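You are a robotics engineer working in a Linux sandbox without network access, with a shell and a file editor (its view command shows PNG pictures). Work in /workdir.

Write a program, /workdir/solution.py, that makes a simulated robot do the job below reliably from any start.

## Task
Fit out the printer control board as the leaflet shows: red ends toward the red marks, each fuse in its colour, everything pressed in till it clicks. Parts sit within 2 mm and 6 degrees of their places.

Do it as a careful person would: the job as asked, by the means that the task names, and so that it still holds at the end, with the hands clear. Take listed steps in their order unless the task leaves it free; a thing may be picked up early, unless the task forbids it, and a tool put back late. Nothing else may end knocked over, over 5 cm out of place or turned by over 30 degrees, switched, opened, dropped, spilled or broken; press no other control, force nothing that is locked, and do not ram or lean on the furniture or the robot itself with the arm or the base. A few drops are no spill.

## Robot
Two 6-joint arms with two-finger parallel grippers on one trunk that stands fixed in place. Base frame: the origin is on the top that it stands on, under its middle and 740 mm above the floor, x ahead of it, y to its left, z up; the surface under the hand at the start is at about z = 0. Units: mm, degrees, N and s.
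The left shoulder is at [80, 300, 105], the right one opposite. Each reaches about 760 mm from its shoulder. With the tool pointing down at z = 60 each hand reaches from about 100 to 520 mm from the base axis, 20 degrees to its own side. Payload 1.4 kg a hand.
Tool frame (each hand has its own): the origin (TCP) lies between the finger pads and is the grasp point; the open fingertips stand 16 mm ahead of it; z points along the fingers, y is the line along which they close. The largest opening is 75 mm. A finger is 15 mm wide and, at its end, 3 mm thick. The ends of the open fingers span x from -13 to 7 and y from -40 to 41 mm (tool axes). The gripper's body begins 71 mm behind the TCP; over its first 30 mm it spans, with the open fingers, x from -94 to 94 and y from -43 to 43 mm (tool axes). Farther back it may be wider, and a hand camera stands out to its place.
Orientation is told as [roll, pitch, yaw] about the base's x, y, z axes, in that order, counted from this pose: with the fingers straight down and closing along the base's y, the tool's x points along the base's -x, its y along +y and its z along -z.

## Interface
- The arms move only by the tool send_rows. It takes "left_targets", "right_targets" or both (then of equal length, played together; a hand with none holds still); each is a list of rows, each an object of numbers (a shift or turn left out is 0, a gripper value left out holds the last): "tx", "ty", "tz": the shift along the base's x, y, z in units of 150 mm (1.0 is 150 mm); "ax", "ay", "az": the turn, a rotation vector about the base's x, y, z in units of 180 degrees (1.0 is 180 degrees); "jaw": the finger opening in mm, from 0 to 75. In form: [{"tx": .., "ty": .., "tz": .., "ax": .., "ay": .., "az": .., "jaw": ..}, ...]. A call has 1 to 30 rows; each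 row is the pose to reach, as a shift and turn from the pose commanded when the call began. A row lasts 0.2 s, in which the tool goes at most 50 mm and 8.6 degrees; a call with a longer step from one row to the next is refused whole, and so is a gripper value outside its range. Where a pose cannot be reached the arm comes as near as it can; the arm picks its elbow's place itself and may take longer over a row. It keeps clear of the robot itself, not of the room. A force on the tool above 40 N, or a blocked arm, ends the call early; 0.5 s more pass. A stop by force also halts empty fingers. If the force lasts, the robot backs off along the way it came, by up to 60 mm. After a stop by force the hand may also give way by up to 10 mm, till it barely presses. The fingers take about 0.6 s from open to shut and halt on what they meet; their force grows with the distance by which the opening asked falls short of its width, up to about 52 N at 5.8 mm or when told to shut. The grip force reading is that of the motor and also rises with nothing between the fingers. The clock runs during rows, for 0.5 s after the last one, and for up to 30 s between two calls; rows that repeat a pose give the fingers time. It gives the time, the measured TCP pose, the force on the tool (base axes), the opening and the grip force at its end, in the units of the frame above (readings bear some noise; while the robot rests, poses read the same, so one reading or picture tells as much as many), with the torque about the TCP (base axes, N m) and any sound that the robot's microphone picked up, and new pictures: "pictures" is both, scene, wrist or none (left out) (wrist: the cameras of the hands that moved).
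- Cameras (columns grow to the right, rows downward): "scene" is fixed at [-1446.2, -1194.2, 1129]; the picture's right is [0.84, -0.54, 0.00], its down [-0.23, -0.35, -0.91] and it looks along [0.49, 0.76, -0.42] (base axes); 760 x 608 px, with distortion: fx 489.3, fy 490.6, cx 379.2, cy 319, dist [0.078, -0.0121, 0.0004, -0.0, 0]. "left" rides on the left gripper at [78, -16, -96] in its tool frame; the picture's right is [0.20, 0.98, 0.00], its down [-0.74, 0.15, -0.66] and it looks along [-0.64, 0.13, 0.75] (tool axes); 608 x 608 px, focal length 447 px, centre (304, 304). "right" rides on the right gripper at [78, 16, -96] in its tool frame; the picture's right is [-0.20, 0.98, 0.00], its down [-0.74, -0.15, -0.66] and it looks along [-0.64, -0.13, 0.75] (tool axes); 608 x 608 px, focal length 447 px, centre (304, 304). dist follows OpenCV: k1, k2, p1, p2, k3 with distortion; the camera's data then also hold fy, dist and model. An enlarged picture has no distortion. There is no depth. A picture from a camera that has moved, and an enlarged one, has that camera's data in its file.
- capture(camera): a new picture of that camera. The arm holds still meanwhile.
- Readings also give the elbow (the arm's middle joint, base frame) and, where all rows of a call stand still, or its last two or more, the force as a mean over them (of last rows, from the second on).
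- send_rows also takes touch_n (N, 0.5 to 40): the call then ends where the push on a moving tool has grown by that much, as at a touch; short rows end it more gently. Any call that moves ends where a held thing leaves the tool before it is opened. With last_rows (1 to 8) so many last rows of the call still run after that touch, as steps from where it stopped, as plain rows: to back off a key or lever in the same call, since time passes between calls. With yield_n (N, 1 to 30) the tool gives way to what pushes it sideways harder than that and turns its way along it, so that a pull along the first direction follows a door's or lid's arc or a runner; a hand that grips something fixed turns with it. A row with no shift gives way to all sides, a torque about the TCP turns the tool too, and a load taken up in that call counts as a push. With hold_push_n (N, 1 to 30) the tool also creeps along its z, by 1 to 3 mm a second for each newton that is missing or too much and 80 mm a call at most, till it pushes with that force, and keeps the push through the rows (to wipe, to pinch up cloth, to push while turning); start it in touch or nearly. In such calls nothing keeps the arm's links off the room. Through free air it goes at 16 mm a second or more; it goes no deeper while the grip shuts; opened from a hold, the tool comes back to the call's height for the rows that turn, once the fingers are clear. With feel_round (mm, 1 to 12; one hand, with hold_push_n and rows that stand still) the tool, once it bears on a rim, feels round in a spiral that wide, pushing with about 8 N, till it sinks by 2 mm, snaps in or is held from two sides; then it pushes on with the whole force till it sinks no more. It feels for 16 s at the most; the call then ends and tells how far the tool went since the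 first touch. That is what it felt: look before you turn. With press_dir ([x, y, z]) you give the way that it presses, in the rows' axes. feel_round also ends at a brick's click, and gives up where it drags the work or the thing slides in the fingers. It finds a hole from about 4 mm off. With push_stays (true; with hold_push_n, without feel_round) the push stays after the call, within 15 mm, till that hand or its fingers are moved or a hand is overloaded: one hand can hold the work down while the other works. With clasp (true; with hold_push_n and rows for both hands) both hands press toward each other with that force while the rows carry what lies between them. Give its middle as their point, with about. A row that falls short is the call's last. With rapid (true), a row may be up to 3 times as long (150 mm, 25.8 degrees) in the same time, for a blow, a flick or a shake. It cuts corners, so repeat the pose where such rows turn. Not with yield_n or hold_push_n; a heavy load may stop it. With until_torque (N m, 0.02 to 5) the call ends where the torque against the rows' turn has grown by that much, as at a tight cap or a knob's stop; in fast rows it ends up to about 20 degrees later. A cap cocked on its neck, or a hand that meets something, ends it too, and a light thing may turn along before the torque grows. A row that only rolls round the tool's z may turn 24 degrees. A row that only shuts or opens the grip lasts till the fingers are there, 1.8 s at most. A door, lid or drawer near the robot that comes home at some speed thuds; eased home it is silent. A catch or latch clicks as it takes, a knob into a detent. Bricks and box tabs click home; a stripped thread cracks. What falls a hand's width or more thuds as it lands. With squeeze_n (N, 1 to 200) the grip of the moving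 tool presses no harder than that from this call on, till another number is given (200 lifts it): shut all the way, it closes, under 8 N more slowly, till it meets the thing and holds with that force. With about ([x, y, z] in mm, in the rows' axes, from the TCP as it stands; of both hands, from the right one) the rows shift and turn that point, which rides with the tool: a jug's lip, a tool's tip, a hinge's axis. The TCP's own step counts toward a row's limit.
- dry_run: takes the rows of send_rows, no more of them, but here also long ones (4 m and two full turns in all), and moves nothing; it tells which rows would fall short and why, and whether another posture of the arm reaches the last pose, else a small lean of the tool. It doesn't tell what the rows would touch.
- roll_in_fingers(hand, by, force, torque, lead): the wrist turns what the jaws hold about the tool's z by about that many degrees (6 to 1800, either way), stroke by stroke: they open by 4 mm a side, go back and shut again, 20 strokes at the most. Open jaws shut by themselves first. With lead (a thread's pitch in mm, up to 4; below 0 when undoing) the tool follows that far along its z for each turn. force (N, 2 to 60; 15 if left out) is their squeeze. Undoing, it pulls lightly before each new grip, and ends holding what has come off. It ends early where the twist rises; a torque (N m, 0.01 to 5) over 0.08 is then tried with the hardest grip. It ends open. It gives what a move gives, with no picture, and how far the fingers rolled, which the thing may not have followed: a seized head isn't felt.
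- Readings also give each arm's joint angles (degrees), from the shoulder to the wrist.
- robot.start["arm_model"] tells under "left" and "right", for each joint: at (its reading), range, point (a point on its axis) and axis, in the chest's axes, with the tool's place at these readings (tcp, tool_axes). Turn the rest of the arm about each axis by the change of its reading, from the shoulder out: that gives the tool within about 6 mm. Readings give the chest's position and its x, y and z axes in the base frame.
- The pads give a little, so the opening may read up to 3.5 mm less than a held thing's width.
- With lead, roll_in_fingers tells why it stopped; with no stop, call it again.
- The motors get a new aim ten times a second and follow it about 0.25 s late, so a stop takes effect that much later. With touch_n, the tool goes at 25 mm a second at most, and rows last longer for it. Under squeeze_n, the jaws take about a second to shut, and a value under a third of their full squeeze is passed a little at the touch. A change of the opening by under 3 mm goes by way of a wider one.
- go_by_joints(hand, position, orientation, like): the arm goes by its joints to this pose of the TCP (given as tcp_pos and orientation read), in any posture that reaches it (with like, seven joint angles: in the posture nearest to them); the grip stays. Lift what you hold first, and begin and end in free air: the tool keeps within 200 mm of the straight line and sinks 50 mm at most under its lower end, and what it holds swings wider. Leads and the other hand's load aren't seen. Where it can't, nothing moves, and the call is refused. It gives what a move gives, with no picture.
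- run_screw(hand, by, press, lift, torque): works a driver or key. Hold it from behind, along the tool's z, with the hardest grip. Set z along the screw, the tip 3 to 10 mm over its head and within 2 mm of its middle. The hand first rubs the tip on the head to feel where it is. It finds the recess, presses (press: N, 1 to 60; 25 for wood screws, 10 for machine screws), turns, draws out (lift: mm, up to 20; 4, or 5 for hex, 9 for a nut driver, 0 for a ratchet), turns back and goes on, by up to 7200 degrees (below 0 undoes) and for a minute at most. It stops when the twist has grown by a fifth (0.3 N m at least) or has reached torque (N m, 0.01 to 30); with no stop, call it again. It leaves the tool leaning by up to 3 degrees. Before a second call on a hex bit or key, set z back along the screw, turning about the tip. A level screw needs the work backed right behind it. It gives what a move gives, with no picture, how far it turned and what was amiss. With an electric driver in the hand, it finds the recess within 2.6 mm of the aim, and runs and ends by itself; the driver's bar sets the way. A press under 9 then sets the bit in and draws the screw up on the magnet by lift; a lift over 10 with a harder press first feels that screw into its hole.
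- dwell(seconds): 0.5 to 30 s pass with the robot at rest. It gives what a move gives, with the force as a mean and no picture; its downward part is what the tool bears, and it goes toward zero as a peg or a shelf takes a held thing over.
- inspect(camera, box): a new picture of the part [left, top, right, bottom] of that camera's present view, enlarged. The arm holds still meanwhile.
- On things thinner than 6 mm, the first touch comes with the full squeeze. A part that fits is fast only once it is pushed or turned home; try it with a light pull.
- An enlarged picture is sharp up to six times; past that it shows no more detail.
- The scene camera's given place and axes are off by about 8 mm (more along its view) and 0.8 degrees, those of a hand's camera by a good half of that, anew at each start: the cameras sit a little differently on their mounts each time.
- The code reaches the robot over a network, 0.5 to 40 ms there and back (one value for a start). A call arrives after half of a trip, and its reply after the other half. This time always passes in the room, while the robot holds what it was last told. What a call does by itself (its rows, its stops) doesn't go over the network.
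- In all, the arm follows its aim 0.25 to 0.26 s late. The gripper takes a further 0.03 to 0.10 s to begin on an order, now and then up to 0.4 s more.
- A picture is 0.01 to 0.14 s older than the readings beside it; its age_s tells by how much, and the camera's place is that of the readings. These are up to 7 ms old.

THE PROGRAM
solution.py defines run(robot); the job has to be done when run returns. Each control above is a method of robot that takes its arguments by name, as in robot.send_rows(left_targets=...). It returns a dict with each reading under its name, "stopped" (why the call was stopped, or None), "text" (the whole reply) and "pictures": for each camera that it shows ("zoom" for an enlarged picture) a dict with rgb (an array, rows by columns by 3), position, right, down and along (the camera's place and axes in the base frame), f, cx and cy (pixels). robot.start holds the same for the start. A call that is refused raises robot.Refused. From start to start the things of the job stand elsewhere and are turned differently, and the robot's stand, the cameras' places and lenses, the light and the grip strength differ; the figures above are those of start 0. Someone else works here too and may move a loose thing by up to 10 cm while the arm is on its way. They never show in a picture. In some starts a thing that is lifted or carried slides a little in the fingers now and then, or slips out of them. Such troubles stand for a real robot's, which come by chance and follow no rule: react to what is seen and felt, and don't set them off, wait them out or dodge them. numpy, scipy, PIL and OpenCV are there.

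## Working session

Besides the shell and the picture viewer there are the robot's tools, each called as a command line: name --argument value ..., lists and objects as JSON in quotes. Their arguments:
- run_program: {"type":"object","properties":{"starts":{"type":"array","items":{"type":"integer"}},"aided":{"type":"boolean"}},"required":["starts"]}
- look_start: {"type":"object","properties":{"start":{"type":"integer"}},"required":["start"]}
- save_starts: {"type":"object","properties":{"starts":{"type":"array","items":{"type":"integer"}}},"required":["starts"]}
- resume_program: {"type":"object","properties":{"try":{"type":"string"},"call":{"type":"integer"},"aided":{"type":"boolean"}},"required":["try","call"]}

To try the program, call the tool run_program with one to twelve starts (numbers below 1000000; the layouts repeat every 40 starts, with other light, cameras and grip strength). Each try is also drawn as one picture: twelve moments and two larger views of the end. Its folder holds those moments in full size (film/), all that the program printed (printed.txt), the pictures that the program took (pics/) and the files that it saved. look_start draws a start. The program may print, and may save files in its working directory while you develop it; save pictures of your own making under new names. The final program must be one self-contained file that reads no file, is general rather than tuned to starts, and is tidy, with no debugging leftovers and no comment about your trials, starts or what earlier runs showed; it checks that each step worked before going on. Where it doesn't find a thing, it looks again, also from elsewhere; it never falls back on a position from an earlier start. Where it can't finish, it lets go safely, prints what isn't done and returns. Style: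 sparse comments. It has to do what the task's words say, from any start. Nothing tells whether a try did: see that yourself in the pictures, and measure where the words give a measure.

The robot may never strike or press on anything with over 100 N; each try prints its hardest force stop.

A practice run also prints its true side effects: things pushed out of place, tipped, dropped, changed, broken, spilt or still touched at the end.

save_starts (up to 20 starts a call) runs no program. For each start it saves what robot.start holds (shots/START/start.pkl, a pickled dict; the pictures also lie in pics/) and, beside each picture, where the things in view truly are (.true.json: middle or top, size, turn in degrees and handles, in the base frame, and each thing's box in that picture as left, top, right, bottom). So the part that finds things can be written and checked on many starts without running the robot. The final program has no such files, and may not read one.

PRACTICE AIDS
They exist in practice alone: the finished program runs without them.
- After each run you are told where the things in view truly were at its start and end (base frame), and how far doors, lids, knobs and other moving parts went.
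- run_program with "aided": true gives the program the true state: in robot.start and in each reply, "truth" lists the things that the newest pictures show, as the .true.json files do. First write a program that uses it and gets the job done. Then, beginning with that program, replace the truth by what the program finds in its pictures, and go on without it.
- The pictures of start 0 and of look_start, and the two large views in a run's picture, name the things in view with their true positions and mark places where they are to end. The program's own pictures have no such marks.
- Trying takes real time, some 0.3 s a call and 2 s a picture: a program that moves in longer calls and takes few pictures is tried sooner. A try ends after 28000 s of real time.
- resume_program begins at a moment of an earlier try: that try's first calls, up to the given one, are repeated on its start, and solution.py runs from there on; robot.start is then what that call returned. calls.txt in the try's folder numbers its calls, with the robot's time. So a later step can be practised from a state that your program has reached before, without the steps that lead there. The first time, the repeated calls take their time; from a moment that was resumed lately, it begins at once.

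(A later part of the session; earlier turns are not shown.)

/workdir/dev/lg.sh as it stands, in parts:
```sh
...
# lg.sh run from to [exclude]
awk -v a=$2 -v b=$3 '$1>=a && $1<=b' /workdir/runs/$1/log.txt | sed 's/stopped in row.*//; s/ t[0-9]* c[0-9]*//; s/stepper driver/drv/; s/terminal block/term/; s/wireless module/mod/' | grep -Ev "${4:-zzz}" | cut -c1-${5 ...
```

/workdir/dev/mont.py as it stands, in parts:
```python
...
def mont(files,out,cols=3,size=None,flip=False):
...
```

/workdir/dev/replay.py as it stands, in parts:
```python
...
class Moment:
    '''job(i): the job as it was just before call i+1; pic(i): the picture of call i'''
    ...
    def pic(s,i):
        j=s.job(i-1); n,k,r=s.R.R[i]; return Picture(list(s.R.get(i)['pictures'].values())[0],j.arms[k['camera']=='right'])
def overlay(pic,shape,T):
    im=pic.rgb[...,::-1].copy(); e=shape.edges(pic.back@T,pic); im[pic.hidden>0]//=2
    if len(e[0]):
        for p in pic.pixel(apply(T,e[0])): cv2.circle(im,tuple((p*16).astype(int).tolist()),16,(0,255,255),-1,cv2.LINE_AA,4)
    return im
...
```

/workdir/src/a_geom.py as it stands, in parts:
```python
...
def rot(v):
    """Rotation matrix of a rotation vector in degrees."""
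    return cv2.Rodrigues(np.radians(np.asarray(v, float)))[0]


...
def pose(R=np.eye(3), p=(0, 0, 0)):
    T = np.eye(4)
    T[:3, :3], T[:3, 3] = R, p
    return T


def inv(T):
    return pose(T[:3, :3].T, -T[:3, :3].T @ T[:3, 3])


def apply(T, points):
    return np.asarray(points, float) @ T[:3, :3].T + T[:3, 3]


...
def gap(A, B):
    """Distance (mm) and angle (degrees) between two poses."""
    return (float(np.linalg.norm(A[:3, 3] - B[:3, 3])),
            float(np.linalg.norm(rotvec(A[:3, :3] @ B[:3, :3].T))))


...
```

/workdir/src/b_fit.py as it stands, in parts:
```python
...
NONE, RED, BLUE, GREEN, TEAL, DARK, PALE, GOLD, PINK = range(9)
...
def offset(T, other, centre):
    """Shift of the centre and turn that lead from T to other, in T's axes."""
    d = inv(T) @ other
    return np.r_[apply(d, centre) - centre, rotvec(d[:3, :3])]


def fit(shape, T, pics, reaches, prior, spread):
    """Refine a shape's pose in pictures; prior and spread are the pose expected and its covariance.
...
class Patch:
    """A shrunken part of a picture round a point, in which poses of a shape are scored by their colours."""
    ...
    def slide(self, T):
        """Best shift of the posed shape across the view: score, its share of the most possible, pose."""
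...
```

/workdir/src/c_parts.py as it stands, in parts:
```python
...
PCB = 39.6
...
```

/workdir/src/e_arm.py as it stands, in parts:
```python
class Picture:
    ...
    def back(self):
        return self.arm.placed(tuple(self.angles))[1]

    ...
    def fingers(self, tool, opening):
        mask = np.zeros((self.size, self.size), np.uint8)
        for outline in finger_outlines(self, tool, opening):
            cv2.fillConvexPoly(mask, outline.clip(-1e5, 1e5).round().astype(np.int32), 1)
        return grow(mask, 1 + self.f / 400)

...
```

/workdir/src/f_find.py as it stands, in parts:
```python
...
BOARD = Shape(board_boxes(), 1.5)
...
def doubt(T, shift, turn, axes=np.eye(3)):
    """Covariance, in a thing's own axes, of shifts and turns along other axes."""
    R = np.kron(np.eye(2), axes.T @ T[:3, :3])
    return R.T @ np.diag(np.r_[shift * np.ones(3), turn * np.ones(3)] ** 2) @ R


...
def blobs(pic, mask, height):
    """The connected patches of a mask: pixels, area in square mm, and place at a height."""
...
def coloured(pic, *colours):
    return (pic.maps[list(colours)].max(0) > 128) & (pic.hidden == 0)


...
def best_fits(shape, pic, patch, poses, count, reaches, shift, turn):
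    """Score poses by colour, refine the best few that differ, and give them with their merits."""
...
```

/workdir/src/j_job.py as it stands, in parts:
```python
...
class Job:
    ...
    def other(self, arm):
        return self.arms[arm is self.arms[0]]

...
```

View /tmp/m.png

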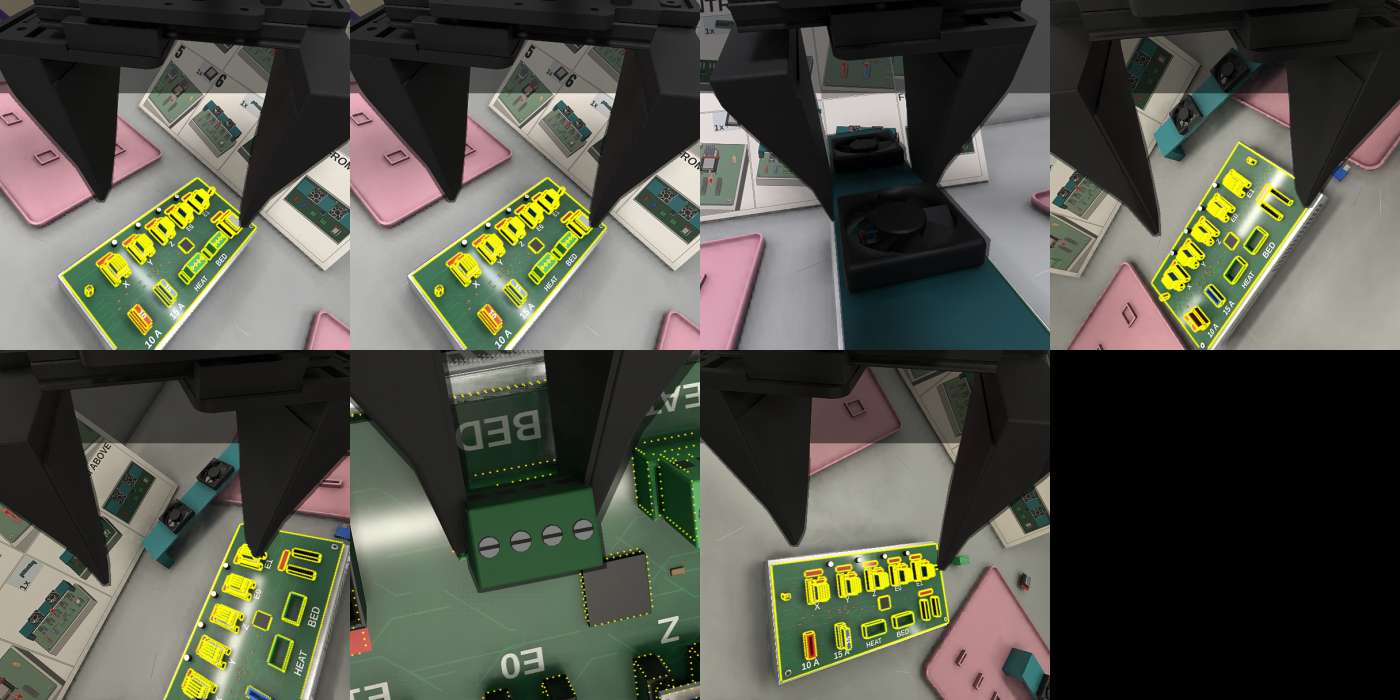

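```bash
cd /workdir/dev; export OMP_NUM_THREADS=1; for n in 028_start0 029_start4 029_start9 029_start13 029_start34; do echo == $n; awk '/grasp fan bridge/{f=1} f' ../runs/$n/log.txt | sed 's/stopped in row.*//; s/ t[0-9]* c[0-9]*//' | grep -E 'board|pushed|confirm|STEP' | head -6 | cut -c1-100; done; cat > v4.py <<'E'
from replay import *
for n,c in ((0,414),(13,330),(15,481)):
    M=Moment(f'029_start{n}'); pic=M.pic(c); w=M.j.world
    for _,area,point in blobs(pic,coloured(pic,GREEN),PCB):
        if area>3500:
            for shape in (w.shape,BOARD):
                poses=[pose(rot(yaw*Z),point*[1,1,0]) for yaw in range(0,360,8)]
                how=(9,6,4,3,2,1.5,1.2),(30,30,3),(1,1,10); t0=time.time(); P=Patch(pic,shape,point,70)
                print(n,P.slide(w.board)[:2],[(round(m),round(sh,2),round(s.found,2),np.round(gap(s.T,w.board))) for m,sh,s in best_fits(shape,pic,P,poses,2,*how)],[(round(a),np.round(gap(T,w.board))) for a,b,T in sorted(map(P.slide,poses),key=lambda t:-t[0])[:3]],round(time.time()-t0,1))
E
python v4.py | sed 's/np.float[0-9]*//g; s/array//g'
```

```text
== 028_start0
== 029_start4
1200 STEP seat left 0.58 [ 0. 22. 39.6]
1203 board [1.4 1.6 1.5 0.3 0.3 0.6] 0.76
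1206 board [ 0.4 0.4 -0.3 0.2 -0.1 0. ] 0.74
1209 pushed 10 0 click -0.70 [ 1.2 -0.9] [-4.2 3. -0.8]
1214 board [-0.1 -1.1 -0.3 -0.4 -0.1 -0.1] 0.85
1214 confirm [-0.7 -0.1 -0.1 -0.1 -0. 0.1] 0.97
== 029_start9
530 STEP seat right 0.00 [ 0. 22. 39.6]
533 board [ 0.2 0.2 0.6 1. 0. -0. ] 0.93
536 board [ 0.2 0.3 -0.1 0.1 -0.1 0.1] 0.92
539 pushed 10 0 click -0.58 [-1.2 1.3] [-3.7 -5.9 -4.5]
544 board [ 0.5 1.9 -0. -0.4 -0. -0.3] 0.84
544 confirm [ 0.2 0. -0.3 0.1 -0.1 -0. ] 0.92
== 029_start13
459 STEP seat right 0.00 [ 0. 22. 39.6]
463 board [ 2. 1.9 0.9 0.2 0.8 -0. ] 0.89
466 board [ 0.2 -0.1 -0.1 0. 0. 0. ] 0.90
471 pushed 10 0 click -1.01 [-0.7 0.4] [-0.7 -2.3 -2.1]
476 board [-0.8 -0.3 -0.3 -0.3 0.5 -0. ] 0.90
476 confirm [-0.3 0.1 -0.3 0.1 0.1 0. ] 0.96
== 029_start34
0 ((9616.466), (0.5173776)) [(1511, (0.3), (0.25), ([25., 12.])), (0, (-0.1), (0.15), ([ 97., 121.]))] [(978, ([26., 10.])), (292, ([29., 12.])), (-597, ([ 99., 113.]))] 1.7
0 ((7901.873), (0.43820617)) [(1364, (0.3), (0.24), ([27., 11.])), (0, (-0.11), (0.14), ([ 94., 115.]))] [(567, ([26., 10.])), (506, ([29., 12.])), (-605, ([ 99., 113.]))] 0.8
13 ((11214.243), (0.5596049)) [(3308, (0.36), (0.43), ([11.,  7.])), (0, (-0.06), (0.12), ([ 99., 106.]))] [(2539, ([17.,  9.])), (1011, ([26., 12.])), (983, ([22., 14.]))] 1.7
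13 ((8722.334), (0.47029868)) [(1914, (0.25), (0.38), ([14.,  9.])), (0, (-0.07), (0.14), ([106., 115.]))] [(1636, ([21., 10.])), (1082, ([26., 12.])), (409, ([22., 14.]))] 0.9
15 ((3803.9521), (0.19245486)) [(3491, (0.2), (0.9), ([1., 0.])), (0, (-0.22), (0.14), ([95., 58.]))] [(1966, ([5., 5.])), (-1210, ([8., 7.])), (-1533, ([96., 54.]))] 1.3
15 ((1474.7778), (0.07903278)) [(1202, (0.08), (0.77), ([1., 0.])), (0, (-0.24), (0.16), ([ 99., 136.]))] [(-225, ([5., 5.])), (-1283, ([ 94., 138.])), (-1307, ([ 94., 130.]))] 0.7
```

```bash
cd /workdir/dev; export OMP_NUM_THREADS=1; for n in 0 9 13 15 4 34; do awk -v n=$n '/STEP pass/{f=1} f&&/follow|SETBACK|grasp/{print n, $0} /grasp|SETBACK/{f=0}' ../runs/029_start$n/log.txt | sed 's/ t[0-9]* c[0-9]*//' | head -9 | cut -c1-90; done
```

```text
0 242 follow blue fuse [-0.3 2.1 1.1 -0.3 -0.5 0.3] 0.80 0.67
0 244 follow blue fuse [ 0.2 0. -0.5 -0.3 -0.3 0.1] 0.74 0.65
0 247 grasp blue fuse 4.30 5.00 [-0.3 -0.3 1.1 -0. 0.1 0.2]
0 285 follow red fuse [-0. 2.1 1.2 -0.2 -0.6 0.3] 0.76 0.72
0 287 follow red fuse [ 0.2 0.3 0.7 0.2 -0.3 0.3] 0.65 0.62
0 290 grasp red fuse 4.30 5.00 [-0.5 0.1 -0.1 0.1 0.1 0.3]
9 308 follow blue fuse [ 4.5 -2.1 2.1 0.8 1.8 0.6] 0.76 0.59
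9 310 follow blue fuse [-0.2 0.4 -0.8 0.2 0.2 0. ] 0.74 0.54
9 316 grasp blue fuse 4.40 5.00 [ 0.2 0.4 1.2 -0. 0.2 0.1]
9 353 follow red fuse [ 2.8 -0.5 1. -0. 0.4 0.4] 0.27 0.51
9 355 SETBACK the other hand didn't get the red fuse (None None)
9 370 follow red fuse [3.4 2.1 3.4 0.1 1.3 0.4] 0.65 0.57
9 372 follow red fuse [-0.1 -0.1 0.2 -0. -0. -0.3] 0.60 0.38
9 379 grasp red fuse 4.00 5.00 [-0.4 -0.1 0.8 -0.1 -0.1 -0.1]
13 259 follow blue fuse [ 3.2 -6.2 1.4 0.1 0.2 0.3] 0.79 0.70
13 261 follow blue fuse [ 0.1 1.1 2.1 0.2 -0.5 -0. ] 0.91 0.55
13 267 grasp blue fuse 4.70 5.00 [-0.6 0. 0.6 -0.2 -0. 0.2]
13 275 follow blue fuse [ 3.1 -4.8 -2.9 -0.7 -0. -0.2] 0.81 0.26
13 277 follow blue fuse [-0.7 -0.9 0.7 0. 0. -0.1] 0.89 0.23
13 279 SETBACK the other hand didn't get the blue fuse (None None)
13 291 follow blue fuse [ 4.1 -2.8 -3.4 1.8 -0.1 0.3] 0.87 0.20
13 293 SETBACK the other hand didn't get the blue fuse (None None)
15 427 follow red fuse [-0.9 -1. 1.6 0.8 -0.2 0.7] 0.59 0.86
15 429 follow red fuse [0.4 0.8 0.4 0.3 0. 0.1] 0.90 0.84
15 437 grasp red fuse 18.30 19.10 [ 0.4 -0.1 -0.3 0.3 -0.1 0.1]
4 271 follow blue fuse [ 3.9 0.5 -0.2 -0. 0.5 -0.1] 0.26 0.54
4 273 SETBACK the other hand didn't get the blue fuse (None None)
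4 290 follow blue fuse [ 4.2 0.3 -0.3 -0. 0.4 -0.2] 0.42 0.57
4 292 SETBACK the other hand didn't get the blue fuse (None None)
4 309 follow blue fuse [ 2.9 0.1 -0.3 -0. 0.1 0.1] 0.24 0.51
4 311 SETBACK the other hand didn't get the blue fuse (None None)
4 328 follow blue fuse [ 4.2 -1.7 3.8 0.1 0.3 0.1] 0.47 0.45
4 330 SETBACK the other hand didn't get the blue fuse (None None)
4 340 follow blue fuse [ 3.5 -0.5 1.2 -0. 0.7 -0.5] 0.63 0.38
34 998 follow red fuse [-1.7 -0. 0.2 0. -0.2 0.2] 0.69 0.67
34 1000 follow red fuse [-1. -0.6 -0.8 0.2 2.2 1.2] 0.81 0.85
34 1005 grasp red fuse 4.30 5.00 [ 0.5 -0.1 0.6 0.1 0.4 0.1]
```

```bash
cd /workdir/dev; export OMP_NUM_THREADS=1; python replay.py 029_start4 345; cp /tmp/rp029_start4/states.pkl ../runs/029_start4/; cat > v4.py <<'E'
from replay import *
ims=[]
for n,calls in ((9,(353,370)),(4,(271,290,309,328)),(13,(291,)),(15,(427,))):
    M=Moment(f'029_start{n}')
    for c in calls:
        pic=M.pic(c); j=M.j; taker=pic.arm; giver=j.other(taker); kind=giver.held.kind; T=giver.T@giver.held.T
        own=pic.hidden; out=[]; prior=T
        for k in range(2):
            spread=doubt(T,4,2)
            if k: pic.hidden=own|pic.fingers(pic.back@T@inv(giver.held.T),giver.opening)
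            patch=Patch(pic,kind.shape,apply(T,kind.shape.centre),10 if k==0 else 2)
            T,S,f=fit(kind.shape,patch.slide(T)[2],[pic],kind.reaches,prior,spread); out+=[offset(prior,T,kind.shape.centre).round(1),round(f,2)]
        print(n,c,*out); ims.append(overlay(pic,kind.shape,T))
mont(ims,'/tmp/m.png',4,340,True)
E
python v4.py
```

```text
diverged 346
9 353 [ 3.4 -3.1  5.   0.5  1.9  0.7] 0.69 [ 3.4 -3.3  4.8  0.4  2.1  0.6] 0.87
9 370 [ 3.3  0.7  3.3 -0.5  0.1 -0.4] 0.62 [3.5 1.3 2.9 0.1 0.3 0.1] 0.78
4 271 [ 4.3 -1.7  6.3  0.3 -0.3 -0.5] 0.77 [ 4.5 -3.5  4.1 -0.1 -0.1  0.2] 0.76
4 290 [ 4.2 -2.2  6.   0.2 -0.4 -0.2] 0.76 [ 4.3 -3.4  4.5 -0.2  0.1  0.2] 0.76
4 309 [ 3.4 -3.3  4.7 -0.4 -0.4 -0.1] 0.67 [ 3.4 -3.4  4.5 -0.5  0.2  0.2] 0.69
4 328 [ 4.   1.   5.2  0.4 -0.1 -0.1] 0.73 [ 4.  -0.7  4.4 -0.1  0.5 -0.5] 0.86
13 291 [ 4.4 -3.  -3.   1.8  0.1  0.3] 0.72 [ 4.4 -3.  -3.   1.8  0.1  0.3] 0.95
15 427 [ 0.9 -0.2  2.8  2.1  0.   0.9] 0.95 [-0.4 -2.1  1.9  1.3 -0.   0.9] 0.58
```

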